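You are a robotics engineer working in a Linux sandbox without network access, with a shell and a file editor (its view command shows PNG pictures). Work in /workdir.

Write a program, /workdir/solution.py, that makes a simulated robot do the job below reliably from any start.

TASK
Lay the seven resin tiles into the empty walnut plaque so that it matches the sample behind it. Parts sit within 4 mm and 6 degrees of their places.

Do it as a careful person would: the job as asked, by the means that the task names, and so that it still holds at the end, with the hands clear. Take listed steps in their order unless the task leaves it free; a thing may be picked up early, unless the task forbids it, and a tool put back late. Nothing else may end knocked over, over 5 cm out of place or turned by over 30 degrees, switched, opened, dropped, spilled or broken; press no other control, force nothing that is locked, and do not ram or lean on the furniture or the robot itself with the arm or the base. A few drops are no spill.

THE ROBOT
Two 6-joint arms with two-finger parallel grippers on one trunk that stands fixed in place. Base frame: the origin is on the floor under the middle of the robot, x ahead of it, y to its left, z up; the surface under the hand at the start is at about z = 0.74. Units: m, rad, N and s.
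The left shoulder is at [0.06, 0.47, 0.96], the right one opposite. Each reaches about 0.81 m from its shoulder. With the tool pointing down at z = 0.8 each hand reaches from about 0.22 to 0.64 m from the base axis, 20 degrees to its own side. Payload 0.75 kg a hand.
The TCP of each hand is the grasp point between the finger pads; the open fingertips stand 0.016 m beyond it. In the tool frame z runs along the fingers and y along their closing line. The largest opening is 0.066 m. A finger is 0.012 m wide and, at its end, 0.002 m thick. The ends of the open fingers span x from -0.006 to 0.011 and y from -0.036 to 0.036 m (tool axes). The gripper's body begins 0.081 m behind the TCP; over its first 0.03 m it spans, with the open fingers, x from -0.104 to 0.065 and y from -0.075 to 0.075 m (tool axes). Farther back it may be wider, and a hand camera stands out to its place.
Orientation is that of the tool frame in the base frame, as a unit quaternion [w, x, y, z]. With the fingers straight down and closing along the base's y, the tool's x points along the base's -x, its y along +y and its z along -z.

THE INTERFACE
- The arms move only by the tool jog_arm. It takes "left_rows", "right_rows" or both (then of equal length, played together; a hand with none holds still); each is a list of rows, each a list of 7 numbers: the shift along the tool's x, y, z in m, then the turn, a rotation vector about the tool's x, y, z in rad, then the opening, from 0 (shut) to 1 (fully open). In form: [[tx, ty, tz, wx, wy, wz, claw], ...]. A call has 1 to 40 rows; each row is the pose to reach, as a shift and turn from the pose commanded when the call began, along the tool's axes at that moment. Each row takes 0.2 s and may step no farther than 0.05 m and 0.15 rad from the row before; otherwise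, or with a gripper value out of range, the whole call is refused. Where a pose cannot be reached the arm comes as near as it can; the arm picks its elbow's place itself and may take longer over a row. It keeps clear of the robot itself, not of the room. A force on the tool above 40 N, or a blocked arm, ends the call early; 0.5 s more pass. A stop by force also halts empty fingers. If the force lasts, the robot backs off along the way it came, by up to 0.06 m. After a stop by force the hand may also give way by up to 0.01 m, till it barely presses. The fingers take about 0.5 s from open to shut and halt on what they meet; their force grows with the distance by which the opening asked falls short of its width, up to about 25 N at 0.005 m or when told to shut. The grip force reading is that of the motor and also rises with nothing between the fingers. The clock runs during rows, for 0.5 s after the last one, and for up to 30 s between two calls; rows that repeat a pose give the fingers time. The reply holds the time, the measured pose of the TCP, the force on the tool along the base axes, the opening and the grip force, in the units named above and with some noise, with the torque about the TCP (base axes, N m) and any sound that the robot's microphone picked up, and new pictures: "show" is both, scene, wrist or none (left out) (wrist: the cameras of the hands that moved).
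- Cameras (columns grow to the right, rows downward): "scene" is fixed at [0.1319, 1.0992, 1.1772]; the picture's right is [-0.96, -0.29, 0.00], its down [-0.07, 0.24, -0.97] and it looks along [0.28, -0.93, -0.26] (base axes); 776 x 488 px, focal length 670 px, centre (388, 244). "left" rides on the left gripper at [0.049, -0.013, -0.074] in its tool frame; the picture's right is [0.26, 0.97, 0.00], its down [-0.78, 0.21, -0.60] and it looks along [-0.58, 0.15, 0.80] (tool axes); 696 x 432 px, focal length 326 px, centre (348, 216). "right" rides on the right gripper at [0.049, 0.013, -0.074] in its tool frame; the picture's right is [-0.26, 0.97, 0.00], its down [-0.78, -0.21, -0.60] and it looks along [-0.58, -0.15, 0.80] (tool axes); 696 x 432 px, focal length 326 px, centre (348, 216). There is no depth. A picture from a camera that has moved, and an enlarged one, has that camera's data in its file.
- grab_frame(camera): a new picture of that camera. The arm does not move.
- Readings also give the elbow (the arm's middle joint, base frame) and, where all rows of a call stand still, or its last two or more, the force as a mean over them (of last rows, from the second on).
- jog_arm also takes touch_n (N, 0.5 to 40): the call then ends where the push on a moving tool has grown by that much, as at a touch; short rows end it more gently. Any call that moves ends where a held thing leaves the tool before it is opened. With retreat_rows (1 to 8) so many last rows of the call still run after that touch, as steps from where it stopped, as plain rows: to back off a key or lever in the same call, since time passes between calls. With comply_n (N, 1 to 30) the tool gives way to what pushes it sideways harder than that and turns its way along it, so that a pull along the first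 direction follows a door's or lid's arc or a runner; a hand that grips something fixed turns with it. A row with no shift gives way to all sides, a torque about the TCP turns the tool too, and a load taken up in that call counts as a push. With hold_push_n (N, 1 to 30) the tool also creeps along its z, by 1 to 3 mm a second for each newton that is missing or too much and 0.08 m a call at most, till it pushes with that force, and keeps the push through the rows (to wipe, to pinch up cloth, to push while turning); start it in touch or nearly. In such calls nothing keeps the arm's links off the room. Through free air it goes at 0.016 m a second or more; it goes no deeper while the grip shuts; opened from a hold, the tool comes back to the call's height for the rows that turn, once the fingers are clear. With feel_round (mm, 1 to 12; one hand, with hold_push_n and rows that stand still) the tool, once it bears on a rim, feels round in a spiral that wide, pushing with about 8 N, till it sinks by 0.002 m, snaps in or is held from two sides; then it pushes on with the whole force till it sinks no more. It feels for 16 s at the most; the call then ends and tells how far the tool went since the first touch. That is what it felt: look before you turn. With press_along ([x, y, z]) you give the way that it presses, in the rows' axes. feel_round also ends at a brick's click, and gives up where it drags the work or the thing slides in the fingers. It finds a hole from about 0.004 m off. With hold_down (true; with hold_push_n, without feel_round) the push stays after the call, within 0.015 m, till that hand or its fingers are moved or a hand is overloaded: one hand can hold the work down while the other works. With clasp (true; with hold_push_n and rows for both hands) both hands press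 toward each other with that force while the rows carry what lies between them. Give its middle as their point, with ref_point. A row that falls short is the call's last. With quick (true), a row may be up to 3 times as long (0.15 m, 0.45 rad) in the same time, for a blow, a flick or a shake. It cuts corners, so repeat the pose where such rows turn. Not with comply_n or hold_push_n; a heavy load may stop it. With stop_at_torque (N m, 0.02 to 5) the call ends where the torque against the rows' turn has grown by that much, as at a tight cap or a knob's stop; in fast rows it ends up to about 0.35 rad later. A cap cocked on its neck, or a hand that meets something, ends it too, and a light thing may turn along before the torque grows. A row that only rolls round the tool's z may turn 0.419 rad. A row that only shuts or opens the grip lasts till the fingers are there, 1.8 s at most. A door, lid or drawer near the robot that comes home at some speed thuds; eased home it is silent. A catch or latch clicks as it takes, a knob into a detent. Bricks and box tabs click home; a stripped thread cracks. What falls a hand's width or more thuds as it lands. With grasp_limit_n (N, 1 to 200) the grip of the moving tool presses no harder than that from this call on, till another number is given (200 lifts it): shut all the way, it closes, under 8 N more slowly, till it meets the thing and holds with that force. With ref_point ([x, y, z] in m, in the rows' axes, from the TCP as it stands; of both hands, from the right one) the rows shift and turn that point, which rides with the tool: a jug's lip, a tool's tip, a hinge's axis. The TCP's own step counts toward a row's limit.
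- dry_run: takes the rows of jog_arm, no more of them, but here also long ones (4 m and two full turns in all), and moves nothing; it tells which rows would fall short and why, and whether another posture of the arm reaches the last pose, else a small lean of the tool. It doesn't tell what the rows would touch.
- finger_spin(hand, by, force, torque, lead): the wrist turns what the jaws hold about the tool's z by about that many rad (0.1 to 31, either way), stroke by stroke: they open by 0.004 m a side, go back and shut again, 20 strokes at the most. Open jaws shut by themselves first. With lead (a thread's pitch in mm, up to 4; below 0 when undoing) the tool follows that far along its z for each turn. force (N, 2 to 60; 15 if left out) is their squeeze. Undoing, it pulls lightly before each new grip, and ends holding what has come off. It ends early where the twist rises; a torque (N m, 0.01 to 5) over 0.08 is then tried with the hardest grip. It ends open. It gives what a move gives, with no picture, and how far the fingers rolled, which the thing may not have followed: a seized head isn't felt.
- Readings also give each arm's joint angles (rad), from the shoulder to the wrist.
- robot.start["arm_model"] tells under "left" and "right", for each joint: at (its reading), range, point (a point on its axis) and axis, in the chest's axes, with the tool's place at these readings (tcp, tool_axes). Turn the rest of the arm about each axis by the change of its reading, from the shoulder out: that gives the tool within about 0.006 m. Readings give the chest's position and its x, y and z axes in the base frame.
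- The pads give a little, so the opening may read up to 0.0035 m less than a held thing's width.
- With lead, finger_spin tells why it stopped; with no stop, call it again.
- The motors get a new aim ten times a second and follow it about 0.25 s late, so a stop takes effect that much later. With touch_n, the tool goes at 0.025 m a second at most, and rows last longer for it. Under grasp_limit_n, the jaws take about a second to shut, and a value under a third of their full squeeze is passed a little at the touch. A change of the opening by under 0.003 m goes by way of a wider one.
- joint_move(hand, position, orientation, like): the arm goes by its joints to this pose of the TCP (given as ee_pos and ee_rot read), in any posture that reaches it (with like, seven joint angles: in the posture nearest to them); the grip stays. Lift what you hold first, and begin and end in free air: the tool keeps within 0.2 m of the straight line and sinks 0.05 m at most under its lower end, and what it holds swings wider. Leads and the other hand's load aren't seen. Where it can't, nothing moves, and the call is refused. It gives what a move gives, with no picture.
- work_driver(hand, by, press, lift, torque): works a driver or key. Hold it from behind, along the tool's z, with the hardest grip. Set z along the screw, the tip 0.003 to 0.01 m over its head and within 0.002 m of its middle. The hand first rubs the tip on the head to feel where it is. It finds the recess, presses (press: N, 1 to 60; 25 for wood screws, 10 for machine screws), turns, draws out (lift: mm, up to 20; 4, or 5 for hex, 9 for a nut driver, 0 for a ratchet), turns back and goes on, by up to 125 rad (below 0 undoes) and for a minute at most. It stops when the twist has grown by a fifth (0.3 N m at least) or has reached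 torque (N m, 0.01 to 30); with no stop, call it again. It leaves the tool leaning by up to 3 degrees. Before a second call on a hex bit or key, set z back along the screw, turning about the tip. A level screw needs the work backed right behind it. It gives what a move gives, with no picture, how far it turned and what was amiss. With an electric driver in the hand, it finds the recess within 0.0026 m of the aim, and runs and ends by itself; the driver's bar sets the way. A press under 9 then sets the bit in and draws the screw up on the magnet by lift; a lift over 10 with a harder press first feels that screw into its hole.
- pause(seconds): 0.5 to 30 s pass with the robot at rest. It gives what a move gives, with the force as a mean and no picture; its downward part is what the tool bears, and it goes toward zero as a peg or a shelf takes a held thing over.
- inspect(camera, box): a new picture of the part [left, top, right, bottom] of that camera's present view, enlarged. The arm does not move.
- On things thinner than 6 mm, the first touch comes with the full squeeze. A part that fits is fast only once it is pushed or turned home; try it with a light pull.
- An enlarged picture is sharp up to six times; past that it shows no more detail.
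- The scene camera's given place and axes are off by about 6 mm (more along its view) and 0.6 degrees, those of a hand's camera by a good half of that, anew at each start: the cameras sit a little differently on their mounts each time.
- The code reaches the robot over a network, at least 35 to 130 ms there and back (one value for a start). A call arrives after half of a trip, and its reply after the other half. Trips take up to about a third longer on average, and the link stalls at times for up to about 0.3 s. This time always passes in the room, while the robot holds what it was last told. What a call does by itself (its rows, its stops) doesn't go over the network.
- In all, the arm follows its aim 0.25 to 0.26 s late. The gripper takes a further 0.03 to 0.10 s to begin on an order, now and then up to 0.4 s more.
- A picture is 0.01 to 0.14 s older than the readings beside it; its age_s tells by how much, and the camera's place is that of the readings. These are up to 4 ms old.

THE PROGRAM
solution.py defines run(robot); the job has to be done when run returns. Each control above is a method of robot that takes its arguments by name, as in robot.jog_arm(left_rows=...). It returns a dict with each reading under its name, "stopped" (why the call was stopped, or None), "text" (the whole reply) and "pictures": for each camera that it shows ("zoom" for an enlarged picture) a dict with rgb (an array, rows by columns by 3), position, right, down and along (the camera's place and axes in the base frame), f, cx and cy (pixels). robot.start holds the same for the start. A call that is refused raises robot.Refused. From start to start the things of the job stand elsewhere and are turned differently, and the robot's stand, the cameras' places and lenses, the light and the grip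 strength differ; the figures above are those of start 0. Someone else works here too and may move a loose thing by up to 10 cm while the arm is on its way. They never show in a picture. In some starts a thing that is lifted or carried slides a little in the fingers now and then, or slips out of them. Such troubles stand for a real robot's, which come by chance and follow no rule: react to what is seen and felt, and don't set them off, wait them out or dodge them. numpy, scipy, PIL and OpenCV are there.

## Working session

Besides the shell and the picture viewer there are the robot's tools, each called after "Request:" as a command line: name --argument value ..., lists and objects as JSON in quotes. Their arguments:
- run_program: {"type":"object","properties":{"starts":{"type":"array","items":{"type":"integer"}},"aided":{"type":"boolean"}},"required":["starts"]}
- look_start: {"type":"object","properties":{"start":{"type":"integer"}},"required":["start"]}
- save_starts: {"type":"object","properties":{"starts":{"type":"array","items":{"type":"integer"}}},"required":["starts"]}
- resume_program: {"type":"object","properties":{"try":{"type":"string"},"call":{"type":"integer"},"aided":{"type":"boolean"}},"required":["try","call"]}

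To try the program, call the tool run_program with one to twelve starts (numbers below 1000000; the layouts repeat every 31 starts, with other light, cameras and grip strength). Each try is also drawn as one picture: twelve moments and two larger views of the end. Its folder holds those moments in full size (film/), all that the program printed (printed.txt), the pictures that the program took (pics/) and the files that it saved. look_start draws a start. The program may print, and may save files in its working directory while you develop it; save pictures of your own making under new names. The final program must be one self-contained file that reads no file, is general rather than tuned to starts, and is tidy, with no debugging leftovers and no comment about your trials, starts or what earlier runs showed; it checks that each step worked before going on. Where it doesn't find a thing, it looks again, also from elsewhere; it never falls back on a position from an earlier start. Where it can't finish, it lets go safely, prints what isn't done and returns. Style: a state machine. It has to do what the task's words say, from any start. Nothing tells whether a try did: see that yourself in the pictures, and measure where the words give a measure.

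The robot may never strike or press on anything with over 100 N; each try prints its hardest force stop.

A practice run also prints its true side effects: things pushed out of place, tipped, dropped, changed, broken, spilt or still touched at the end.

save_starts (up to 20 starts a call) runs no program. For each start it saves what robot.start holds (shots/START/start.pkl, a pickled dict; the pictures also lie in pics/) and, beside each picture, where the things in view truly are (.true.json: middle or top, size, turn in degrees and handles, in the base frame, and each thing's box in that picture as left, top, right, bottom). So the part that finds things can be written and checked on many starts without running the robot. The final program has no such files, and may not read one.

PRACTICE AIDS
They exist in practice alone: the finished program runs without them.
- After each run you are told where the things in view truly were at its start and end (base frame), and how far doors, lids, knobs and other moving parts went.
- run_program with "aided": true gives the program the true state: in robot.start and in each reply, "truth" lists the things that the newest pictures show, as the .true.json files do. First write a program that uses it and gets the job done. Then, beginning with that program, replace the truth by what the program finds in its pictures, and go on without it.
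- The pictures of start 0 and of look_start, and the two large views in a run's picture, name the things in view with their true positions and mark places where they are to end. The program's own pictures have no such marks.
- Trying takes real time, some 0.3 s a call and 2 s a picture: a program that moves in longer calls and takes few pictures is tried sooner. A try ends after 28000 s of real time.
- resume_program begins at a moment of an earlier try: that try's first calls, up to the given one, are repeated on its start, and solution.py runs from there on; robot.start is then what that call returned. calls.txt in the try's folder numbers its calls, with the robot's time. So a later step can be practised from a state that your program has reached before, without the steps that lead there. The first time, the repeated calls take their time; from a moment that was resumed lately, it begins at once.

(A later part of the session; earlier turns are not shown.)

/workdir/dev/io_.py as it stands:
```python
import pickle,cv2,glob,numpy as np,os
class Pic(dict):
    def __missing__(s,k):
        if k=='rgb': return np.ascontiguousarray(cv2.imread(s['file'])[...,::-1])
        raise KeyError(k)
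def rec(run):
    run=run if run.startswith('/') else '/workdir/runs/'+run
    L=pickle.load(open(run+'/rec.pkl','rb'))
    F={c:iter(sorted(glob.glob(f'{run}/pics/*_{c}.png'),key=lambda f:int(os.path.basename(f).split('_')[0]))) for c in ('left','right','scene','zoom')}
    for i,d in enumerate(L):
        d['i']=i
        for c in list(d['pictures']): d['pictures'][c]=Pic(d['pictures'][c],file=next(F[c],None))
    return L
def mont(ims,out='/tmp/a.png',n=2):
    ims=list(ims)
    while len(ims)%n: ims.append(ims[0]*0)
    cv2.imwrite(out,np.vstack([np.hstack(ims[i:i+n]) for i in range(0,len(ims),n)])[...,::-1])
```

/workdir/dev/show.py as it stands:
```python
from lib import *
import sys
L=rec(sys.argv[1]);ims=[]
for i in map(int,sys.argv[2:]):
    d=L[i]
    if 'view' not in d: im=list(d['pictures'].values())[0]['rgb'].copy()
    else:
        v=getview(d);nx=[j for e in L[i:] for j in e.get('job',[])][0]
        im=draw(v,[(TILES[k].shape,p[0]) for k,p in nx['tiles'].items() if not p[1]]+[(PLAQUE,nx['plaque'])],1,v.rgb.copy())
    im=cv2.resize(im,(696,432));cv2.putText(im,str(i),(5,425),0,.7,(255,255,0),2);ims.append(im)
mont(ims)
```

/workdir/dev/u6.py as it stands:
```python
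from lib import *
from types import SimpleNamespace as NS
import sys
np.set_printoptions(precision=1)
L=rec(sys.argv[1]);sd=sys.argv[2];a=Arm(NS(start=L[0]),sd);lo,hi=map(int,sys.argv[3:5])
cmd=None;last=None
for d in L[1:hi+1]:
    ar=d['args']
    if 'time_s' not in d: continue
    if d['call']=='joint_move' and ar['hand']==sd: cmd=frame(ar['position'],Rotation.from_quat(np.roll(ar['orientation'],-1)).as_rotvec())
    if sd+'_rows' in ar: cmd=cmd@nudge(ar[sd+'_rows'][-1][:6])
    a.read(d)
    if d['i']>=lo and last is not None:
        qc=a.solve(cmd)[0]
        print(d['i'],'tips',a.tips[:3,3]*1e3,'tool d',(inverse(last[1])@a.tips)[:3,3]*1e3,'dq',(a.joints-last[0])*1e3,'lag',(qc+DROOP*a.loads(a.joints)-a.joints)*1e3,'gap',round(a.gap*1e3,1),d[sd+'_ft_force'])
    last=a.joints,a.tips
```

Request:
run_program --starts '[111,112,113,114,115,116,117,118,119,120,121,123]' --aided true

```text
start 111: the program ran to its end; ended at 1087 s after 479 calls; force stops 0; side effects: none; picture: runs/016_start111/film.png
truly, at the start (base frame, m): green inlay tile middle [0.458, 0.189, 0.758], turned -60.0 degrees; pink inlay tile middle [0.486, 0.289, 0.758], turned -165.0 degrees; orange inlay tile middle [0.57, 0.193, 0.758], turned -25.0 degrees; white inlay tile middle [0.598, 0.283, 0.758], turned -50.0 degrees; teal inlay tile middle [0.468, -0.205, 0.758], turned -170.0 degrees; purple inlay tile middle [0.503, -0.32, 0.758], turned -40.0 degrees; blue inlay tile middle [0.587, -0.219, 0.758], turned -55.0 degrees; empty walnut plaque middle [0.532, -0.01, 0.758], turned -90.0 degrees
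truly, at the end (base frame, m): green inlay tile middle [0.559, -0.063, 0.771], turned -90.0 degrees; pink inlay tile middle [0.504, -0.019, 0.771], turned -90.0 degrees; orange inlay tile middle [0.511, -0.07, 0.771], turned -90.0 degrees; white inlay tile middle [0.533, -0.013, 0.771], turned -91.0 degrees; teal inlay tile middle [0.555, 0.046, 0.771], turned -90.0 degrees; purple inlay tile middle [0.562, -0.013, 0.771], turned -90.0 degrees; blue inlay tile middle [0.51, 0.046, 0.771], turned -90.0 degrees
All seven tiles are in place.

start 112: the program ran to its end; ended at 826 s after 363 calls; force stops 0; side effects: none; picture: runs/016_start112/film.png
truly, at the start (base frame, m): green inlay tile middle [0.458, 0.239, 0.758], turned -60.0 degrees; pink inlay tile middle [0.486, 0.339, 0.758], turned -165.0 degrees; orange inlay tile middle [0.57, 0.228, 0.758], turned -40.0 degrees; white inlay tile middle [0.585, 0.356, 0.758], turned 53.0 degrees; teal inlay tile middle [0.468, -0.155, 0.758], turned -170.0 degrees; purple inlay tile middle [0.504, -0.309, 0.758], turned -171.0 degrees; blue inlay tile middle [0.587, -0.168, 0.758], turned -55.0 degrees; empty walnut plaque middle [0.532, 0.04, 0.758], turned -90.0 degrees
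truly, at the end (base frame, m): green inlay tile middle [0.561, -0.014, 0.771], turned -90.0 degrees; pink inlay tile middle [0.503, 0.031, 0.771], turned -90.0 degrees; orange inlay tile middle [0.512, -0.02, 0.771], turned -90.0 degrees; white inlay tile middle [0.533, 0.036, 0.771], turned -90.0 degrees; teal inlay tile middle [0.554, 0.095, 0.771], turned -89.0 degrees; purple inlay tile middle [0.561, 0.035, 0.771], turned -90.0 degrees; blue inlay tile middle [0.508, 0.096, 0.771], turned -90.0 degrees
All seven tiles are in place.

start 113: the program ran to its end; ended at 983 s after 414 calls; force stops 0; side effects: none; picture: runs/016_start113/film.png
truly, at the start (base frame, m): green inlay tile middle [0.458, 0.189, 0.758], turned -60.0 degrees; pink inlay tile middle [0.457, 0.309, 0.758], turned 109.0 degrees; orange inlay tile middle [0.57, 0.193, 0.758], turned -25.0 degrees; white inlay tile middle [0.598, 0.283, 0.758], turned -50.0 degrees; teal inlay tile middle [0.468, -0.205, 0.758], turned -170.0 degrees; purple inlay tile middle [0.503, -0.34, 0.758], turned 48.0 degrees; blue inlay tile middle [0.588, -0.203, 0.758], turned -60.0 degrees; empty walnut plaque middle [0.532, -0.01, 0.758], turned -90.0 degrees
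truly, at the end (base frame, m): green inlay tile middle [0.561, -0.065, 0.771], turned -90.0 degrees; pink inlay tile middle [0.503, -0.021, 0.771], turned -90.0 degrees; orange inlay tile middle [0.513, -0.071, 0.771], turned -90.0 degrees; white inlay tile middle [0.533, -0.016, 0.771], turned -90.0 degrees; teal inlay tile middle [0.555, 0.045, 0.771], turned -90.0 degrees; purple inlay tile middle [0.561, -0.016, 0.771], turned -90.0 degrees; blue inlay tile middle [0.508, 0.045, 0.771], turned -90.0 degrees
All seven tiles are in place.

start 114: the program ran to its end; ended at 1120 s after 481 calls; force stops 0; side effects: none; picture: runs/016_start114/film.png
truly, at the start (base frame, m): green inlay tile middle [0.458, 0.239, 0.758], turned -60.0 degrees; pink inlay tile middle [0.486, 0.339, 0.758], turned -165.0 degrees; orange inlay tile middle [0.57, 0.243, 0.758], turned -25.0 degrees; white inlay tile middle [0.598, 0.333, 0.758], turned -50.0 degrees; teal inlay tile middle [0.468, -0.155, 0.758], turned -170.0 degrees; purple inlay tile middle [0.503, -0.27, 0.758], turned -40.0 degrees; blue inlay tile middle [0.593, -0.137, 0.758], turned 57.0 degrees; empty walnut plaque middle [0.532, 0.04, 0.758], turned -90.0 degrees
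truly, at the end (base frame, m): green inlay tile middle [0.561, -0.013, 0.771], turned -90.0 degrees; pink inlay tile middle [0.504, 0.031, 0.771], turned -90.0 degrees; orange inlay tile middle [0.511, -0.019, 0.771], turned -90.0 degrees; white inlay tile middle [0.532, 0.037, 0.771], turned -90.0 degrees; teal inlay tile middle [0.556, 0.097, 0.771], turned -90.0 degrees; purple inlay tile middle [0.562, 0.035, 0.771], turned -90.0 degrees; blue inlay tile middle [0.509, 0.096, 0.771], turned -90.0 degrees
All seven tiles are in place.

start 115: the program ran to its end; ended at 2282 s after 986 calls; force stops 1, the hardest at 40 N; side effects: none; picture: runs/016_start115/film.png
truly, at the start (base frame, m): green inlay tile middle [0.458, 0.139, 0.758], turned -60.0 degrees; pink inlay tile middle [0.486, 0.239, 0.758], turned -165.0 degrees; orange inlay tile middle [0.57, 0.143, 0.758], turned -25.0 degrees; white inlay tile middle [0.598, 0.233, 0.758], turned -50.0 degrees; teal inlay tile middle [0.455, -0.263, 0.758], turned 79.0 degrees; purple inlay tile middle [0.506, -0.402, 0.758], turned 114.0 degrees; blue inlay tile middle [0.587, -0.269, 0.758], turned -55.0 degrees; empty walnut plaque middle [0.532, -0.06, 0.758], turned -90.0 degrees; inlay work board middle [0.672, -0.06, 0.748], turned -90.0 degrees
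truly, at the end (base frame, m): green inlay tile middle [0.56, -0.114, 0.771], turned -90.0 degrees; pink inlay tile middle [0.504, -0.068, 0.771], turned -90.0 degrees; orange inlay tile middle [0.511, -0.119, 0.771], turned -90.0 degrees; white inlay tile middle [0.533, -0.065, 0.771], turned -90.0 degrees; teal inlay tile middle [0.556, -0.004, 0.771], turned -90.0 degrees; purple inlay tile middle [0.644, -0.025, 0.757], turned -105.0 degrees; blue inlay tile middle [0.509, -0.004, 0.771], turned -90.0 degrees
Stopping: no grip reaches the tiles that are left.
Not in place: purple.

start 116: the program ran to its end; ended at 809 s after 332 calls; force stops 0; side effects: none; picture: runs/016_start116/film.png
truly, at the start (base frame, m): green inlay tile middle [0.458, 0.139, 0.758], turned -60.0 degrees; pink inlay tile middle [0.486, 0.239, 0.758], turned -165.0 degrees; orange inlay tile middle [0.57, 0.143, 0.758], turned -25.0 degrees; white inlay tile middle [0.605, 0.256, 0.758], turned 56.0 degrees; teal inlay tile middle [0.468, -0.255, 0.758], turned -170.0 degrees; purple inlay tile middle [0.519, -0.386, 0.758], turned 99.0 degrees; blue inlay tile middle [0.605, -0.263, 0.758], turned -55.0 degrees; empty walnut plaque middle [0.532, -0.06, 0.758], turned -90.0 degrees
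truly, at the end (base frame, m): green inlay tile middle [0.56, -0.114, 0.771], turned -90.0 degrees; pink inlay tile middle [0.503, -0.067, 0.771], turned -90.0 degrees; orange inlay tile middle [0.51, -0.12, 0.771], turned -90.0 degrees; white inlay tile middle [0.533, -0.063, 0.771], turned -90.0 degrees; teal inlay tile middle [0.555, -0.004, 0.771], turned -90.0 degrees; purple inlay tile middle [0.561, -0.063, 0.771], turned -90.0 degrees; blue inlay tile middle [0.508, -0.004, 0.771], turned -90.0 degrees
All seven tiles are in place.

start 117: the program ran to its end; ended at 876 s after 387 calls; force stops 0; side effects: none; picture: runs/016_start117/film.png
truly, at the start (base frame, m): green inlay tile middle [0.458, 0.189, 0.758], turned -60.0 degrees; pink inlay tile middle [0.486, 0.289, 0.758], turned -165.0 degrees; orange inlay tile middle [0.57, 0.193, 0.758], turned -25.0 degrees; white inlay tile middle [0.598, 0.283, 0.758], turned -50.0 degrees; teal inlay tile middle [0.468, -0.205, 0.758], turned -170.0 degrees; purple inlay tile middle [0.54, -0.412, 0.749], turned -119.0 degrees; blue inlay tile middle [0.579, -0.194, 0.758], turned -150.0 degrees; empty walnut plaque middle [0.532, -0.01, 0.758], turned -90.0 degrees
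truly, at the end (base frame, m): green inlay tile middle [0.561, -0.063, 0.771], turned -90.0 degrees; pink inlay tile middle [0.503, -0.019, 0.771], turned -90.0 degrees; orange inlay tile middle [0.51, -0.069, 0.771], turned -90.0 degrees; white inlay tile middle [0.533, -0.014, 0.771], turned -90.0 degrees; teal inlay tile middle [0.555, 0.046, 0.771], turned -90.0 degrees; purple inlay tile middle [0.562, -0.013, 0.771], turned -90.0 degrees; blue inlay tile middle [0.509, 0.046, 0.771], turned -90.0 degrees
All seven tiles are in place.

start 118: the program ran to its end; ended at 1074 s after 451 calls; force stops 0; side effects: none; picture: runs/016_start118/film.png
truly, at the start (base frame, m): green inlay tile middle [0.458, 0.189, 0.758], turned -60.0 degrees; pink inlay tile middle [0.473, 0.296, 0.758], turned -43.0 degrees; orange inlay tile middle [0.57, 0.193, 0.758], turned -25.0 degrees; white inlay tile middle [0.598, 0.283, 0.758], turned -50.0 degrees; teal inlay tile middle [0.468, -0.205, 0.758], turned -170.0 degrees; purple inlay tile middle [0.462, -0.44, 0.749], turned -18.0 degrees; blue inlay tile middle [0.587, -0.219, 0.758], turned -55.0 degrees; empty walnut plaque middle [0.532, -0.01, 0.758], turned -90.0 degrees; inlay work board middle [0.672, -0.01, 0.748], turned -90.0 degrees
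truly, at the end (base frame, m): green inlay tile middle [0.56, -0.064, 0.771], turned -90.0 degrees; pink inlay tile middle [0.504, -0.019, 0.771], turned -90.0 degrees; orange inlay tile middle [0.51, -0.07, 0.771], turned -90.0 degrees; white inlay tile middle [0.532, -0.015, 0.771], turned -90.0 degrees; teal inlay tile middle [0.555, 0.046, 0.771], turned -90.0 degrees; purple inlay tile middle [0.561, -0.015, 0.771], turned -90.0 degrees; blue inlay tile middle [0.508, 0.045, 0.771], turned -90.0 degrees
All seven tiles are in place.

start 119: the program ran to its end; ended at 943 s after 419 calls; force stops 1, the hardest at 40 N; side effects: none; picture: runs/016_start119/film.png
truly, at the start (base frame, m): green inlay tile middle [0.458, 0.239, 0.758], turned -60.0 degrees; pink inlay tile middle [0.465, 0.363, 0.758], turned 84.0 degrees; orange inlay tile middle [0.57, 0.243, 0.758], turned -25.0 degrees; white inlay tile middle [0.598, 0.333, 0.758], turned -50.0 degrees; teal inlay tile middle [0.468, -0.155, 0.758], turned -170.0 degrees; purple inlay tile middle [0.504, -0.292, 0.758], turned -131.0 degrees; blue inlay tile middle [0.587, -0.169, 0.758], turned -55.0 degrees; empty walnut plaque middle [0.532, 0.04, 0.758], turned -90.0 degrees; inlay work board middle [0.672, 0.04, 0.748], turned -90.0 degrees
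truly, at the end (base frame, m): green inlay tile middle [0.56, -0.014, 0.771], turned -89.0 degrees; pink inlay tile middle [0.503, 0.029, 0.771], turned -90.0 degrees; orange inlay tile middle [0.511, -0.02, 0.771], turned -90.0 degrees; white inlay tile middle [0.533, 0.035, 0.771], turned -90.0 degrees; teal inlay tile middle [0.555, 0.096, 0.771], turned -90.0 degrees; purple inlay tile middle [0.561, 0.035, 0.771], turned -90.0 degrees; blue inlay tile middle [0.508, 0.095, 0.771], turned -90.0 degrees
All seven tiles are in place.

start 120: the program ran to its end; ended at 1208 s after 509 calls; force stops 0; side effects: none; picture: runs/016_start120/film.png
truly, at the start (base frame, m): green inlay tile middle [0.447, 0.195, 0.758], turned 30.0 degrees; pink inlay tile middle [0.486, 0.289, 0.758], turned -165.0 degrees; orange inlay tile middle [0.57, 0.193, 0.758], turned -25.0 degrees; white inlay tile middle [0.598, 0.283, 0.758], turned -50.0 degrees; teal inlay tile middle [0.468, -0.205, 0.758], turned -170.0 degrees; purple inlay tile middle [0.503, -0.32, 0.758], turned -40.0 degrees; blue inlay tile middle [0.567, -0.218, 0.758], turned 120.0 degrees; empty walnut plaque middle [0.532, -0.01, 0.758], turned -90.0 degrees; inlay work board middle [0.672, -0.01, 0.748], turned -90.0 degrees
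truly, at the end (base frame, m): green inlay tile middle [0.56, -0.063, 0.771], turned -90.0 degrees; pink inlay tile middle [0.503, -0.02, 0.771], turned -90.0 degrees; orange inlay tile middle [0.51, -0.069, 0.771], turned -90.0 degrees; white inlay tile middle [0.532, -0.013, 0.771], turned -90.0 degrees; teal inlay tile middle [0.555, 0.046, 0.771], turned -90.0 degrees; purple inlay tile middle [0.561, -0.013, 0.771], turned -90.0 degrees; blue inlay tile middle [0.508, 0.046, 0.771], turned -90.0 degrees
All seven tiles are in place.

start 121: the program ran to its end; ended at 841 s after 367 calls; force stops 0; side effects: none; picture: runs/016_start121/film.png
truly, at the start (base frame, m): green inlay tile middle [0.458, 0.189, 0.758], turned -60.0 degrees; pink inlay tile middle [0.486, 0.289, 0.758], turned -165.0 degrees; orange inlay tile middle [0.57, 0.193, 0.758], turned -25.0 degrees; white inlay tile middle [0.598, 0.283, 0.758], turned -50.0 degrees; teal inlay tile middle [0.477, -0.201, 0.758], turned -33.0 degrees; purple inlay tile middle [0.487, -0.35, 0.758], turned -127.0 degrees; blue inlay tile middle [0.587, -0.219, 0.758], turned -55.0 degrees; empty walnut plaque middle [0.532, -0.01, 0.758], turned -90.0 degrees
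truly, at the end (base frame, m): green inlay tile middle [0.561, -0.064, 0.771], turned -90.0 degrees; pink inlay tile middle [0.503, -0.019, 0.771], turned -90.0 degrees; orange inlay tile middle [0.51, -0.07, 0.771], turned -90.0 degrees; white inlay tile middle [0.532, -0.013, 0.771], turned -90.0 degrees; teal inlay tile middle [0.555, 0.046, 0.771], turned -90.0 degrees; purple inlay tile middle [0.561, -0.013, 0.771], turned -90.0 degrees; blue inlay tile middle [0.508, 0.046, 0.771], turned -90.0 degrees
All seven tiles are in place.

start 123: the program ran to its end; ended at 782 s after 347 calls; force stops 0; side effects: none; picture: runs/016_start123/film.png
truly, at the start (base frame, m): green inlay tile middle [0.458, 0.089, 0.758], turned -60.0 degrees; pink inlay tile middle [0.486, 0.189, 0.758], turned -165.0 degrees; orange inlay tile middle [0.57, 0.093, 0.758], turned -25.0 degrees; white inlay tile middle [0.598, 0.183, 0.758], turned -50.0 degrees; teal inlay tile middle [0.468, -0.305, 0.758], turned -170.0 degrees; purple inlay tile middle [0.489, -0.451, 0.758], turned -112.0 degrees; blue inlay tile middle [0.587, -0.319, 0.758], turned -55.0 degrees; empty walnut plaque middle [0.532, -0.11, 0.758], turned -90.0 degrees
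truly, at the end (base frame, m): green inlay tile middle [0.561, -0.162, 0.771], turned -90.0 degrees; pink inlay tile middle [0.504, -0.118, 0.771], turned -90.0 degrees; orange inlay tile middle [0.511, -0.169, 0.771], turned -89.0 degrees; white inlay tile middle [0.532, -0.114, 0.771], turned -90.0 degrees; teal inlay tile middle [0.556, -0.054, 0.771], turned -90.0 degrees; purple inlay tile middle [0.561, -0.113, 0.771], turned -90.0 degrees; blue inlay tile middle [0.51, -0.054, 0.771], turned -90.0 degrees; empty walnut plaque middle [0.533, -0.11, 0.758], turned -90.0 degrees
All seven tiles are in place.
```

```bash
cd /workdir; cat > dev/sum.sh <<'E'
#!/bin/sh
cd /workdir/runs; echo "run legs nudges up insfail graspfail lost drops stops"
for s in $1_*; do o=$s/out.txt; echo $s $(grep -c "plan>approach" $o) $(grep -c "seated True" $o) $(grep -c "UP" $o) $(grep -c "insert>release" $o) $(grep -c "grasp>withdraw\|grasp>release\|lift>release" $o) $(grep -c "approach>search\|withdraw>search\|inspect>search\|approach>inspect" $o) $(grep -c "early: D\|left the tool" $o) $(grep "A move" $o | grep -vc "early: D\|left the tool"); done
E
sh dev/sum.sh 016; grep -v "release>\|put_down>\|slide>\|grasp>lift" runs/016_start115/out.txt | cut -c1-150 | awk '/purple/{f=1} f' | head -50; grep -B4 -A3 "force on" runs/016_start119/out.txt | cut -c1-150
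```

```text
run legs nudges up insfail graspfail lost drops stops
016_start111 30 6 3 0 4 0 8 0
016_start112 21 3 1 0 0 0 6 0
016_start113 26 1 0 0 1 1 10 0
016_start114 29 5 0 0 2 0 9 0
016_start115 53 27 10 1 27 6 12 1
016_start116 22 1 0 0 0 0 12 0
016_start117 19 5 0 0 0 0 4 0
016_start118 24 0 2 0 1 4 10 0
016_start119 23 6 3 0 0 0 5 1
016_start120 28 2 4 0 2 3 11 0
016_start121 17 2 1 0 0 0 3 0
016_start123 19 3 0 0 0 0 4 0
#265-264 628s plan>approach == purple right FINAL c4.8 h62 l24 w26.4 room 1.5 seated False
#265-268 639s approach>grasp at 507.2 -390.4 748.5 0.1 -0.1 -154.0 tilt 0
#272-272 646s lift>carry gap 25.8 held -0.1 0.2 -0.0 -0.1 0.1 0.5
A move ended early: D
#275-276 656s recover>search
#277-277 659s search>plan lost []
#278-277 659s plan>approach == purple right FINAL c5.1 h62 l18 w26.4 room 1.5 seated False
#278-278 663s approach>grasp at 491.7 -232.2 748.3 -1.0 0.2 103.5 tilt 1
#283-283 672s lift>carry gap 26.3 held 0.7 1.3 0.3 0.4 -0.2 0.7
A move ended early: D
#286-287 680s recover>search
#288-290 689s search>inspect lost []
#291-294 694s inspect>plan bl(-0.9,1.1,0.1) or(-1.5,1.4,-0.3) te(0.9,0.9,0.1) gr(UP -0.6,-1.0,1.6,2.5,-3.8,1.1) pi(0.7,1.4,-0.5) pu(UP -13.7,-38.7,17.
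#295-294 694s plan>approach == green right FINAL c4.0 h90 l18 w36.7 room 1.7 seated False
#295-296 701s approach>grasp at 558.6 -95.4 763.6 2.6 -3.7 3.1 tilt 4
#300-300 709s lift>carry gap 35.7 held -1.2 0.1 -1.5 -2.9 2.2 -1.6
#301-301 711s carry>insert gap 35.7 held -1.3 0.1 -1.5 -2.7 2.3 -1.7
#302-304 717s insert>slide rel 0.9 -0.3 1.2 0.0 -0.2 -0.1
#308-309 726s withdraw>inspect
#310-314 735s inspect>search bl(-0.9,1.1,0.1) or(-1.1,-1.1,0.1) te(0.8,1.0,0.0) gr(0.9,-0.6,0.1) pi(0.6,1.6,-0.3)
#315-336 801s search>inspect lost []
#337-340 806s inspect>plan bl(-0.9,1.1,0.1) or(-1.5,1.4,-0.1) te(0.8,1.0,0.0) gr(1.1,-0.6,-0.1) pi(0.7,1.3,-0.5) pu(UP -6.7,2.6,7.5,-2.9,-17.4,29.8)
#341-340 806s plan>approach == purple right FINAL c4.6 h12 l24 w36.2 room 1.5 seated False
#341-343 816s approach>grasp at 554.4 -37.5 769.6 -2.4 -17.4 31.4 tilt 17
#344-347 823s grasp>release gap 0.0 held -0.3 -0.1 -1.2 -0.2 -0.1 0.2
#350-351 831s withdraw>inspect
#352-356 841s inspect>search bl(-0.9,1.1,0.1) or(-0.8,-1.2,0.0) te(0.9,1.1,0.4) gr(1.2,-0.5,0.3) pi(0.8,1.5,-0.4)
#357-361 855s search>inspect lost []
#362-365 861s inspect>search bl(-0.9,1.2,0.0) or(-0.9,-1.0,0.2) te(0.9,1.2,0.2) gr(1.3,-0.2,0.3) pi(0.7,1.6,-0.6)
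#366-390 934s search>inspect lost []
#391-394 939s inspect>plan bl(-0.8,1.1,0.1) or(-0.8,-1.2,0.0) te(1.0,1.2,0.5) gr(1.1,-0.7,0.1) pi(0.6,1.5,-0.3) pu(-75.1,0.4,27.6)
#395-394 939s plan>approach == purple right FINAL c5.9 h62 l30 w26.4 room 1.5 seated True
#395-396 948s approach>grasp at 485.6 -41.5 761.9 -0.0 0.0 30.0 tilt 0
#397-402 958s grasp>withdraw
#403-404 964s withdraw>inspect
#405-409 972s inspect>plan bl(-0.9,1.1,0.2) or(-0.5,-1.0,0.2) te(1.0,1.3,0.5) gr(1.1,-0.5,0.1) pi(-0.8,-0.9,0.5) pu(-76.7,-1.7,28.5)
#410-409 972s plan>approach == purple right FINAL c6.1 h90 l30 w26.6 room 2.0 seated True
#410-411 980s approach>grasp at 483.1 -43.6 761.9 0.0 0.0 30.6 tilt 0
#415-416 989s lift>release gap 28.2 held -0.0 -0.4 0.0 -0.0 -0.1 -0.1
#419-420 997s withdraw>inspect
#421-425 1005s inspect>plan bl(-1.0,1.1,0.0) or(-0.1,-1.1,0.2) te(0.9,1.1,0.4) gr(1.2,-0.5,0.1) pi(1.5,1.4,4.7) pu(-74.6,-0.4,32.8)
#426-425 1005s plan>approach == pink right FINAL c4.3 h10 l6 w52.6 room -37.4 seated True
#426-427 1012s approach>grasp at 490.6 -46.8 761.9 0.0 -0.0 6.8 tilt 0
#428-430 1018s grasp>slide gap 52.4 held -0.7 -0.1 -0.1 -0.0 0.2 -0.1
#435-436 1030s withdraw>inspect
#437-441 1039s inspect>plan bl(-1.0,1.1,-0.0) or(-0.1,-1.2,0.2) te(0.9,1.2,0.5) gr(1.0,-0.6,0.2) pi(-0.5,-0.2,0.0) pu(-76.3,-1.0,28.1)
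#442-441 1039s plan>approach == purple right FINAL c7.1 h90 l36 w26.6 room 1.9 seated True
#442-443 1045s approach>grasp at 484.2 -43.8 761.8 0.0 -0.0 30.4 tilt 0
#444-448 1055s grasp>withdraw
#449-450 1060s withdraw>inspect
#230-231 549s search>inspect lost []
#232-235 555s inspect>plan bl(UP -0.2,0.8,1.4,1.8,-2.5,-0.5) or(0.5,-0.8,0.2) te(0.9,0.4,-0.3) gr(0.9,-0.3,1.0) pi(-2.0,53.2,37.8)
#236-235 555s plan>approach == blue left stop c7.1 h-111 l-0 w43.9 room -34.7 seated False
#236-237 561s approach>grasp at 516.6 78.5 763.0 1.8 -2.4 0.7 tilt 3
A move ended early: stopped in row 10 (left hand): the force on the tool passed its limit at 40 N (the readings are from after the stop); the commande
#242-243 572s recover>inspect
#244-249 581s inspect>plan bl(4.0,0.4,0.1) or(0.3,-0.9,0.0) te(1.3,-5.0,0.1) gr(0.6,-0.5,0.9) pi(UP -2.0,55.1,17.4,-0.5,-0.6,37.9)
#250-249 581s plan>approach == pink left FINAL c5.2 h-90 l24 w35.6 room 1.6 seated False
```

```bash
cd /workdir/dev; python show.py 016_start115 294 314 340 343 356 394; python - <<'E'
from lib import rec
L=rec('016_start115');last=None
for d in L[283:]:
    for t in d.get('truth',[]):
        if t['name'][:5]=='purpl' and (t['centre'],t['yaw'])!=last: last=t['centre'],t['yaw'];print(d['i'],t['centre'],t['yaw'],t['tilt'],end='; ')
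E
python show.py 016_start115 294 314 340 343 356 394
```

```text
283 [0.496, -0.257, 0.78] 11.0 0; 284 [0.541, -0.108, 0.813] -66.0 0; 285 [0.547, -0.105, 0.789] -65.0 0; 297 [0.546, -0.104, 0.79] -63.0 10; 298 [0.544, -0.079, 0.783] -54.0 20; 299 [0.547, -0.076, 0.783] -48.0 19; 300 [0.545, -0.068, 0.791] -45.0 35; 301 [0.564, -0.062, 0.787] -88.0 110; 302 [0.567, -0.062, 0.784] -89.0 121; 344 [0.569, -0.062, 0.784] -89.0 126; 345 [0.583, -0.061, 0.776] -90.0 165; 347 [0.585, -0.059, 0.778] -92.0 157; 348 [0.585, -0.059, 0.778] -91.0 157; 349 [0.587, -0.062, 0.777] -90.0 162; 350 [0.587, -0.063, 0.777] -89.0 161; 446 [0.587, -0.063, 0.777] -90.0 162; 475 [0.587, -0.062, 0.777] -90.0 162; 492 [0.587, -0.063, 0.777] -90.0 162; 503 [0.586, -0.063, 0.777] -90.0 163; 517 [0.586, -0.062, 0.777] -90.0 163; 696 [0.585, -0.062, 0.777] -90.0 163; 709 [0.586, -0.062, 0.777] -90.0 163; 710 [0.585, -0.062, 0.777] -90.0 163; 720 [0.586, -0.062, 0.777] -90.0 163; 724 [0.585, -0.062, 0.777] -90.0 163; 766 [0.585, -0.062, 0.776] -90.0 164; 768 [0.585, -0.062, 0.777] -90.0 164; 770 [0.588, -0.062, 0.777] -90.0 178; 771 [0.588, -0.061, 0.777] -90.0 178; 774 [0.586, -0.061, 0.776] -90.0 169; 775 [0.588, -0.06, 0.777] -90.0 176; 776 [0.588, -0.061, 0.777] -90.0 175; 778 [0.59, -0.058, 0.777] -89.0 177; 779 [0.591, -0.057, 0.777] -89.0 176; 781 [0.591, -0.057, 0.778] -89.0 174; 782 [0.592, -0.056, 0.777] -90.0 176; 783 [0.592, -0.057, 0.777] -90.0 174; 784 [0.591, -0.057, 0.778] -89.0 172; 785 [0.593, -0.056, 0.777] -90.0 175; 786 [0.591, -0.057, 0.779] -89.0 168; 787 [0.595, -0.053, 0.78] -88.0 165; 788 [0.596, -0.051, 0.777] -88.0 178; 790 [0.596, -0.051, 0.779] -88.0 170; 791 [0.598, -0.048, 0.78] -86.0 168; 792 [0.6, -0.047, 0.781] -85.0 166; 793 [0.6, -0.047, 0.782] -85.0 163; 794 [0.599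, -0.047, 0.785] -83.0 152; 795 [0.599, -0.04, 0.785] -86.0 150; 796 [0.601, -0.036, 0.785] -86.0 150; 797 [0.6, -0.034, 0.786] -86.0 149; 799 [0.6, -0.032, 0.785] -86.0 150; 800 [0.602, -0.029, 0.785] -88.0 153; 801 [0.603, -0.029, 0.785] -88.0 153; 802 [0.614, -0.024, 0.785] -98.0 156; 804 [0.615, -0.024, 0.783] -100.0 159; 805 [0.644, -0.025, 0.757] -105.0 121; 
```

View /tmp/a.png

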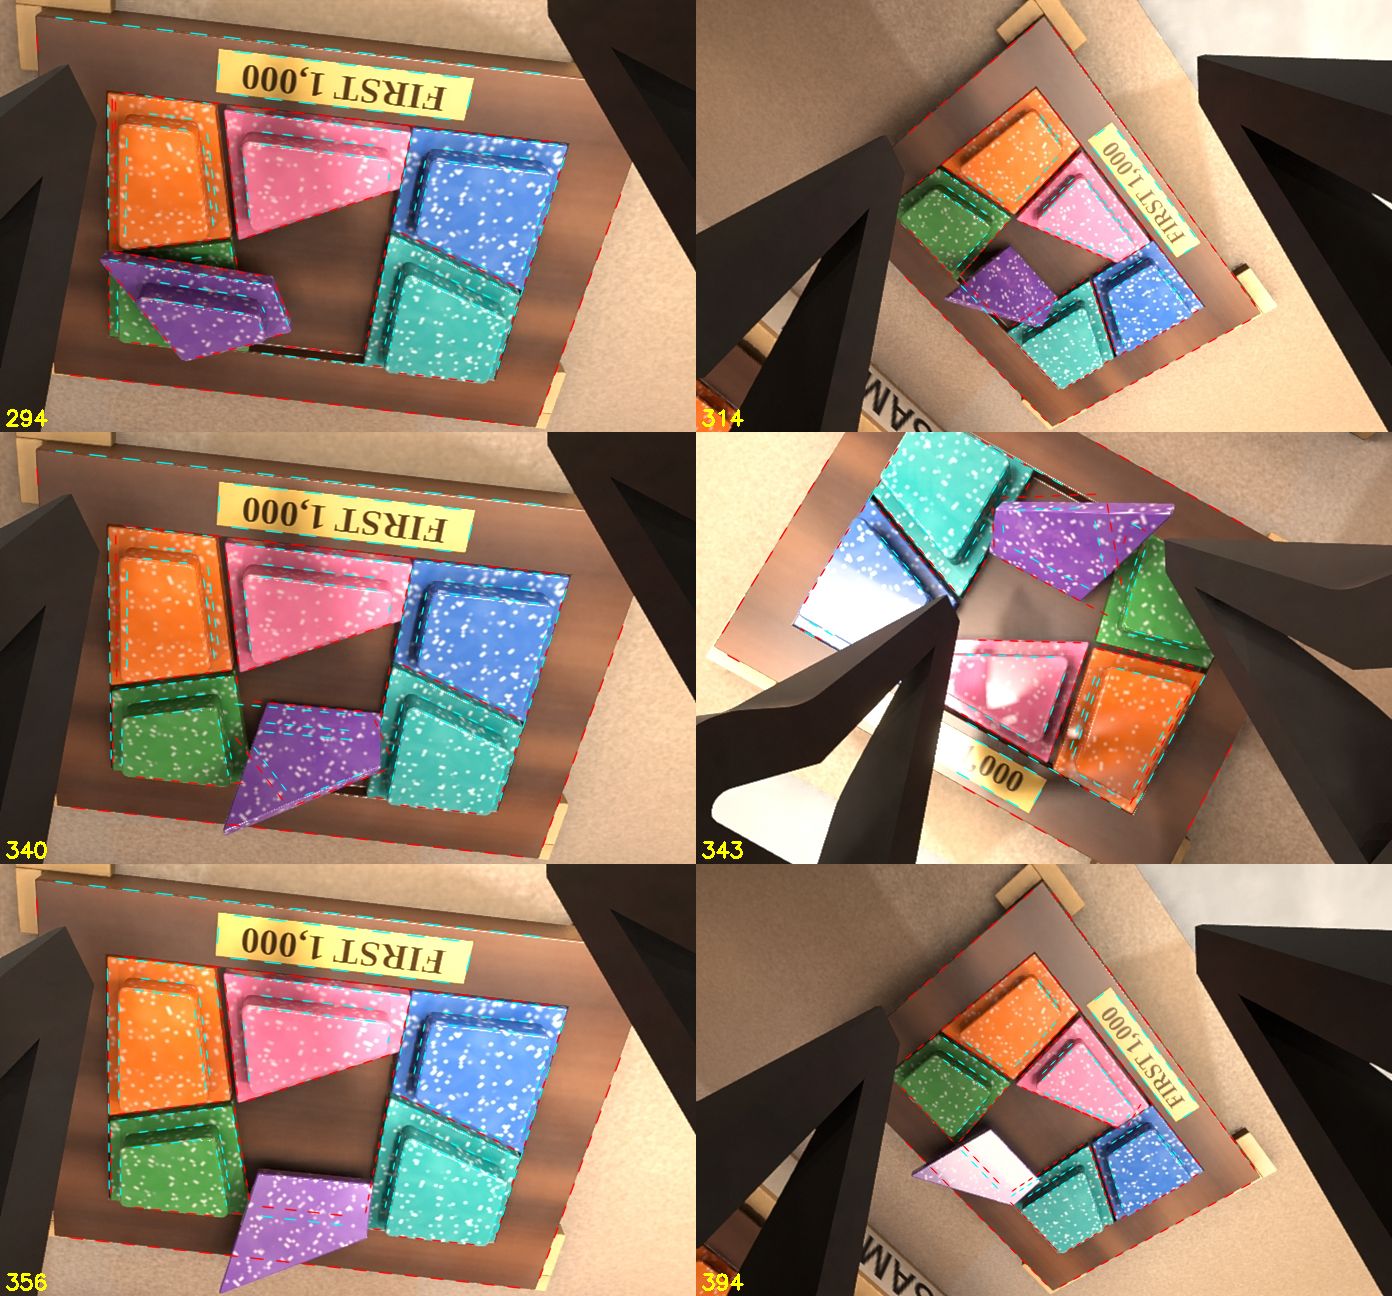

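```bash
cd /workdir; for s in 111 113 114 118 120; do echo == $s; grep -B2 -A1 "grasp>withdraw\|grasp>release\|lift>release\|approach>search\|withdraw>search\|inspect>search\|approach>inspect" runs/016_start$s/out.txt | cut -c1-130; done
```

```text
== 111
#243-242 570s plan>approach == green right FINAL c4.9 h90 l36 w36.7 room 2.4 seated True
#243-244 578s approach>grasp at 570.6 -67.1 762.0 -0.0 -0.1 -1.4 tilt 0
#245-249 587s grasp>withdraw
#250-251 593s withdraw>inspect
--
#343-342 787s plan>approach == purple right FINAL c4.2 h62 l30 w26.4 room 1.2 seated False
#343-344 794s approach>grasp at 505.5 -314.1 745.0 0.5 -1.8 48.3 tilt 2
#345-349 802s grasp>release gap 36.0 held 0.3 0.7 -0.4 -0.1 0.1 0.5
#350-351 805s release>withdraw
--
#354-353 811s plan>approach == purple right FINAL c5.4 h62 l36 w26.4 room 1.2 seated False
#354-354 814s approach>grasp at 503.8 -311.2 743.6 -0.8 1.7 44.5 tilt 2
#355-359 823s grasp>withdraw
#360-361 829s withdraw>plan
#362-361 829s plan>approach == purple right FINAL c6.3 h12 l39 w36.2 room 1.2 seated False
#362-362 833s approach>grasp at 505.7 -311.0 746.9 0.7 -0.1 45.1 tilt 1
#363-367 842s grasp>release gap 0.1 held 0.6 0.1 -0.4 0.4 -0.1 -0.3
#368-369 843s release>withdraw
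== 113
#208-207 514s plan>approach == green right FINAL c4.8 h90 l36 w36.7 room 2.6 seated False
#208-210 524s approach>grasp at 350.1 63.5 742.7 -0.1 -0.2 32.7 tilt 0
#211-213 530s grasp>release gap 0.0 held 0.0 0.9 -0.6 0.1 -0.1 -0.3
#214-215 532s release>withdraw
#216-217 538s withdraw>search
#218-227 566s search>plan lost []
== 114
#339-338 804s plan>approach == purple left FINAL c6.0 h0 l39 w37.2 room 1.5 seated False
#339-339 807s approach>grasp at 438.4 359.0 743.7 -0.1 0.1 149.7 tilt 0
#340-344 816s grasp>withdraw
#345-346 822s withdraw>plan
--
#361-360 853s plan>approach == purple left FINAL c7.9 h0 l39 w37.2 room 1.5 seated False
#361-361 856s approach>grasp at 445.2 247.3 745.5 -0.6 -1.8 89.8 tilt 2
#362-366 865s grasp>withdraw
#367-368 872s withdraw>plan
== 118
#32-31 94s plan>approach == blue right FINAL c4.7 h69 l30 w43.9 room 4.1 seated False
#32-33 102s approach>grasp at 595.5 -214.0 748.4 -0.0 -0.1 37.0 tilt 0
#34-37 110s grasp>release gap 39.9 held -0.0 -0.0 0.8 -0.0 0.1 -0.0
#38-39 111s release>withdraw
--
#374-375 887s recover>search
#376-382 908s search>inspect lost []
#383-386 915s inspect>search bl(-0.9,1.3,-0.2) or(-0.9,-0.9,0.1) te(0.5,1.3,0.1) gr(0.2,-0.8,0.7) pi(-0.6,0.3,0.4) pu(0.2,-0.1,0.2
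#387-409 990s search>inspect lost []
#410-413 996s inspect>search bl(-0.9,1.2,-0.1) or(-0.9,-0.9,0.2) te(0.5,1.2,-0.0) gr(0.2,-0.8,0.6) pi(-0.6,0.2,0.3) pu(0.2,-0.1,0.
#414-414 999s search>inspect lost []
#415-418 1005s inspect>search bl(-0.9,1.2,-0.2) or(-0.9,-0.9,0.2) te(0.7,1.2,0.2) gr(0.3,-0.7,0.6) pi(-0.4,0.2,0.5) pu(0.3,-0.0,0.
#419-419 1008s search>inspect lost []
#420-423 1013s inspect>search bl(-0.9,1.3,-0.1) or(-0.7,-0.9,0.2) te(0.5,1.3,0.2) gr(0.3,-0.8,0.7) pi(-0.4,0.1,0.5) pu(0.5,0.1,-0.
#424-424 1016s search>inspect lost []
== 120
#181-180 442s plan>approach == green left stop c7.5 h12 l-0 w43.2 room 1.9 seated False
#181-181 446s approach>grasp at 436.9 208.0 747.8 -0.1 -0.0 122.4 tilt 0
#182-186 455s grasp>withdraw
#187-188 461s withdraw>plan
--
#249-250 600s recover>search
#251-252 607s search>inspect lost []
#253-256 612s inspect>search or(-0.7,-1.0,0.0) te(0.9,0.8,-0.3) gr(0.6,-0.7,0.1)
#257-257 616s search>inspect lost []
--
#300-301 715s recover>search
#302-302 718s search>inspect lost []
#303-306 724s inspect>search bl(-0.5,1.1,-0.1) or(-0.9,-1.0,0.0) gr(0.2,-0.7,-0.2) pi(-0.4,-0.4,-0.5)
#307-307 727s search>plan lost []
--
#346-345 812s plan>approach == purple right FINAL c4.2 h62 l30 w26.4 room 1.6 seated False
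#346-348 822s approach>grasp at 511.2 -301.9 747.0 -1.0 -2.5 52.3 tilt 3
#349-351 828s grasp>release gap 32.5 held 0.4 0.8 0.0 0.0 0.0 -0.1
#352-353 830s release>withdraw
--
#444-445 1043s recover>search
#446-464 1104s search>inspect lost []
#465-468 1110s inspect>search bl(-0.8,1.4,0.1) or(-0.9,-1.0,0.1) te(0.9,1.2,0.2) gr(0.4,-1.1,0.1) pi(-0.6,-0.6,-0.7) pu(0.7,1.2,-0
#469-477 1139s search>inspect lost []
```

```bash
cd /workdir/dev; python u6.py 016_start111 right 344 367 | cut -c1-200 | sed 's/  */ /g'; grep -A12 "^#368" ../runs/016_start111/out.txt | cut -c1-120; python show.py 016_start111 344 353 354 362
```

```text
344 tips [ 515.6 -336.8 793. ] tool d [-24. -2. 8.8] dq [-52. 30.9 24.2 47. -49.2 1.4] lag [ 2.5 19.9 -1.9 1.1 -3. -2.9] gap 65.8 [-2.9, -0.4, 2.9]
345 tips [ 509.1 -320.9 762.5] tool d [ 0.8 0.2 35.1] dq [ 26.2 38.7 52.3 50.7 -101.5 -64. ] lag [ 3.9 14.8 5.4 1.4 -4.7 -4.9] gap 38.9 [1.5, -0.3, 3.6]
346 tips [ 510. -316.6 752.9] tool d [-1.5 2.2 10.1] dq [ 7.7 17.4 4. 13.1 -31.2 -10.8] lag [ 9.2 17.3 10.1 1.1 -5.6 -3.2] gap 38.9 [2.8, -0.8, 6.0]
347 tips [ 510.5 -316.6 752.7] tool d [-0.2 0.4 0.1] dq [ 0. -0.3 1.1 1.1 -3.4 1.5] lag [ 9.2 17.6 9. -2. -2.1 7.3] gap 38.8 [2.3, -1.9, 5.1]
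348 tips [ 507.6 -315.7 751.5] tool d [ 1.1 -2.3 1.9] dq [1.3 0. 7.3 3.6 0.3 0.5] lag [11.2 18.8 4.6 -7.1 0.9 -1.4] gap 39.3 [0.4, -1.0, 4.3]
349 tips [ 507.2 -315.5 751.5] tool d [ 0.3 -0.3 0.1] dq [ 0.4 -0.6 1.3 0.2 -0.2 -2.9] lag [10.8 19.4 3.3 -7.3 1.1 1.5] gap 36.0 [4.8, -1.2, 4.8]
350 tips [ 507.2 -315.3 751.9] tool d [ 0.4 0. -0.2] dq [ 0.2 -1. 0.6 1. 0.2 -0.6] lag [ 3.5 4. -0.1 -4.4 -1.2 1.6] gap 36.0 [10.6, 1.0, 0.2]
351 tips [ 507.4 -315.2 751.9] tool d [-0.1 0.3 0.1] dq [ 0. -0. 0.3 0.7 -1.6 0.2] lag [ 3.4 4.1 -0.4 -5.1 0.4 1.4] gap 44.2 [1.7, -0.5, -0.2]
352 tips [ 507.9 -323.6 766.4] tool d [ 0.1 -2.3 -16.6] dq [-16.6 -29.6 -0.7 -15.8 36.1 5. ] lag [ -5. -10.2 -12.8 -5.8 2.6 11.4] gap 44.2 [0.7, 0.8, -6.3]
353 tips [ 515.5 -344.1 802.7] tool d [ -1.6 0.2 -42.4] dq [-42.6 -56. -37.2 -33.2 96.2 25.6] lag [ -5. -9.6 -11.3 -5.2 2.2 7.4] gap 66.2 [-0.3, 0.7, -6.1]
354 tips [ 514. -337.2 787.7] tool d [-1.2 0.9 16.5] dq [-18.2 59.5 -15.4 85.3 19.4 0.2] lag [-1.9 17.5 0.6 -2.1 3.2 -5.7] gap 66.2 [1.7, -1.0, 3.7]
355 tips [ 508. -319.4 761. ] tool d [ 0.6 0.2 32.7] dq [ 43.9 45.2 10.7 3.5 -59.9 20.8] lag [ 5.8 16.8 1.4 -3.6 1.4 8. ] gap 39.0 [1.7, -0.9, 2.6]
356 tips [ 507.8 -314.7 753.2] tool d [-0.4 1.6 9. ] dq [ 9. 12.8 5.9 11.8 -26.1 -9.5] lag [13. 23.5 5.3 -3. -4.6 -2.9] gap 39.5 [4.7, -1.7, 7.8]
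357 tips [ 507.9 -314.3 753.1] tool d [0.3 0.2 0.3] dq [-0.2 -0.2 1.8 3.9 -1.9 0.9] lag [13.2 23.7 3.6 -7.8 -2.7 9.2] gap 39.5 [3.3, -2.3, 7.5]
358 tips [ 507.7 -314. 753.1] tool d [ 0.2 -0.1 0.2] dq [ 0.8 -0.6 1.2 -0.1 -1.3 6.7] lag [ 16.6 29.2 3.9 -11.8 -4.6 3.5] gap 39.5 [-6.0, -2.5, 10.8]
359 tips [ 507.4 -313.8 752.9] tool d [ 0.2 -0.3 0.3] dq [ 0.5 2.5 -3.9 -1.7 5.3 -2.8] lag [ 19.6 32.2 8.5 -12.8 -12.1 -9.1] gap 39.5 [-6.5, -3.2, 14.5]
360 tips [ 508.4 -320.6 763. ] tool d [ -0.2 -1.5 -12.2] dq [-10.5 -17.6 -9.5 -22.3 31.1 2.8] lag [ -6.3 -11.1 -10.5 -6.3 4.5 11. ] gap 39.1 [0.9, 0.7, -6.4]
361 tips [ 516. -344.1 796.6] tool d [ -2.5 -1.5 -41.6] dq [-46.6 -48.9 -38.8 -36.9 95. 26.3] lag [ -6.1 -9.2 -15.5 -3.3 5.7 8. ] gap 66.0 [-1.2, 0.1, -6.8]
362 tips [ 480.6 -322.8 779.4] tool d [ 16.4 -26.3 32.3] dq [ 69.7 -281.6 681. 648.5 -737.2 95.9] lag [ 2.9 14. 1.2 -11.2 -2.4 7.3] gap 66.0 [2.0, -0.4, 4.6]
363 tips [ 493.4 -307.5 762.1] tool d [ 5.8 3.6 25.6] dq [ 22.3 84.2 -49. 137.1 -2.1 -119.8] lag [ 3.5 14.2 -11.3 1.2 4.1 -6.4] gap 49.2 [-6.7, -1.8, 4.8]
364 tips [ 495.3 -307.9 766.6] tool d [ 3.2 1.8 -3.2] dq [ -2.9 -10. 3.6 13.6 1.8 -19.5] lag [-8.1 -9.3 1.2 -2.9 2.5 6.1] gap 49.2 [4.6, 1.5, -6.9]
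365 tips [ 501.8 -302.3 753.7] tool d [-1.6 2.8 15.2] dq [ 14. 48.7 -33.4 36.6 -12.4 -12. ] lag [ 7. 14.7 -8.2 -4.4 -3.6 2.1] gap 49.2 [-7.8, -2.4, 6.3]
366 tips [ 500. -302.1 754.3] tool d [-0.3 -1.7 -0.9] dq [ 2.6 -5.5 5.7 -6.5 -3.5 -3.9] lag [ 4.4 -8.2 0.6 -2.8 -0.1 5.9] gap 49.2 [5.9, -0.1, -7.5]
367 tips [ 499.7 -301.5 756.1] tool d [ 1.4 -0.5 -1.2] dq [ 0.4 -4.8 3.4 5. 1.9 -6.9] lag [ 4. -3.4 -2.7 -7.9 -2. 12.8] gap 0.1 [4.7, 0.8, -4.4]
#368-369 843s release>withdraw
#370-371 849s withdraw>plan
#372-371 849s plan>approach == purple right FINAL c6.5 h62 l39 w26.4 room 1.2 seated False
#372-372 853s approach>grasp at 511.8 -268.7 747.9 0.0 -0.0 44.4 tilt 0
#373-376 860s grasp>lift gap 25.6 held 0.5 0.9 -1.0 0.1 0.1 0.1
#377-377 863s lift>carry gap 25.6 held 0.4 1.2 -0.4 -0.1 -0.3 1.1
#378-378 866s carry>insert gap 25.6 held 0.2 1.0 -0.6 -0.3 -0.5 1.2
#379-385 881s insert>slide rel 2.1 3.3 1.2 1.3 -0.4 -0.0
#386-388 888s slide>release off 0.4 0.4 1.9 0.5 -0.3 0.2
#389-390 890s release>withdraw
#391-392 895s withdraw>inspect
#393-397 905s inspect>plan bl(0.6,0.7,-0.2) or(-0.9,-1.2,0.1) te(0.5,0.8,0.3) gr(1.2,-1.2,-0.0) pi(-0.4,-0.4,-0.0) pu(-1
#398-397 905s plan>approach == purple right FINAL c6.4 h62 l39 w26.4 room 1.7 seated True
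```

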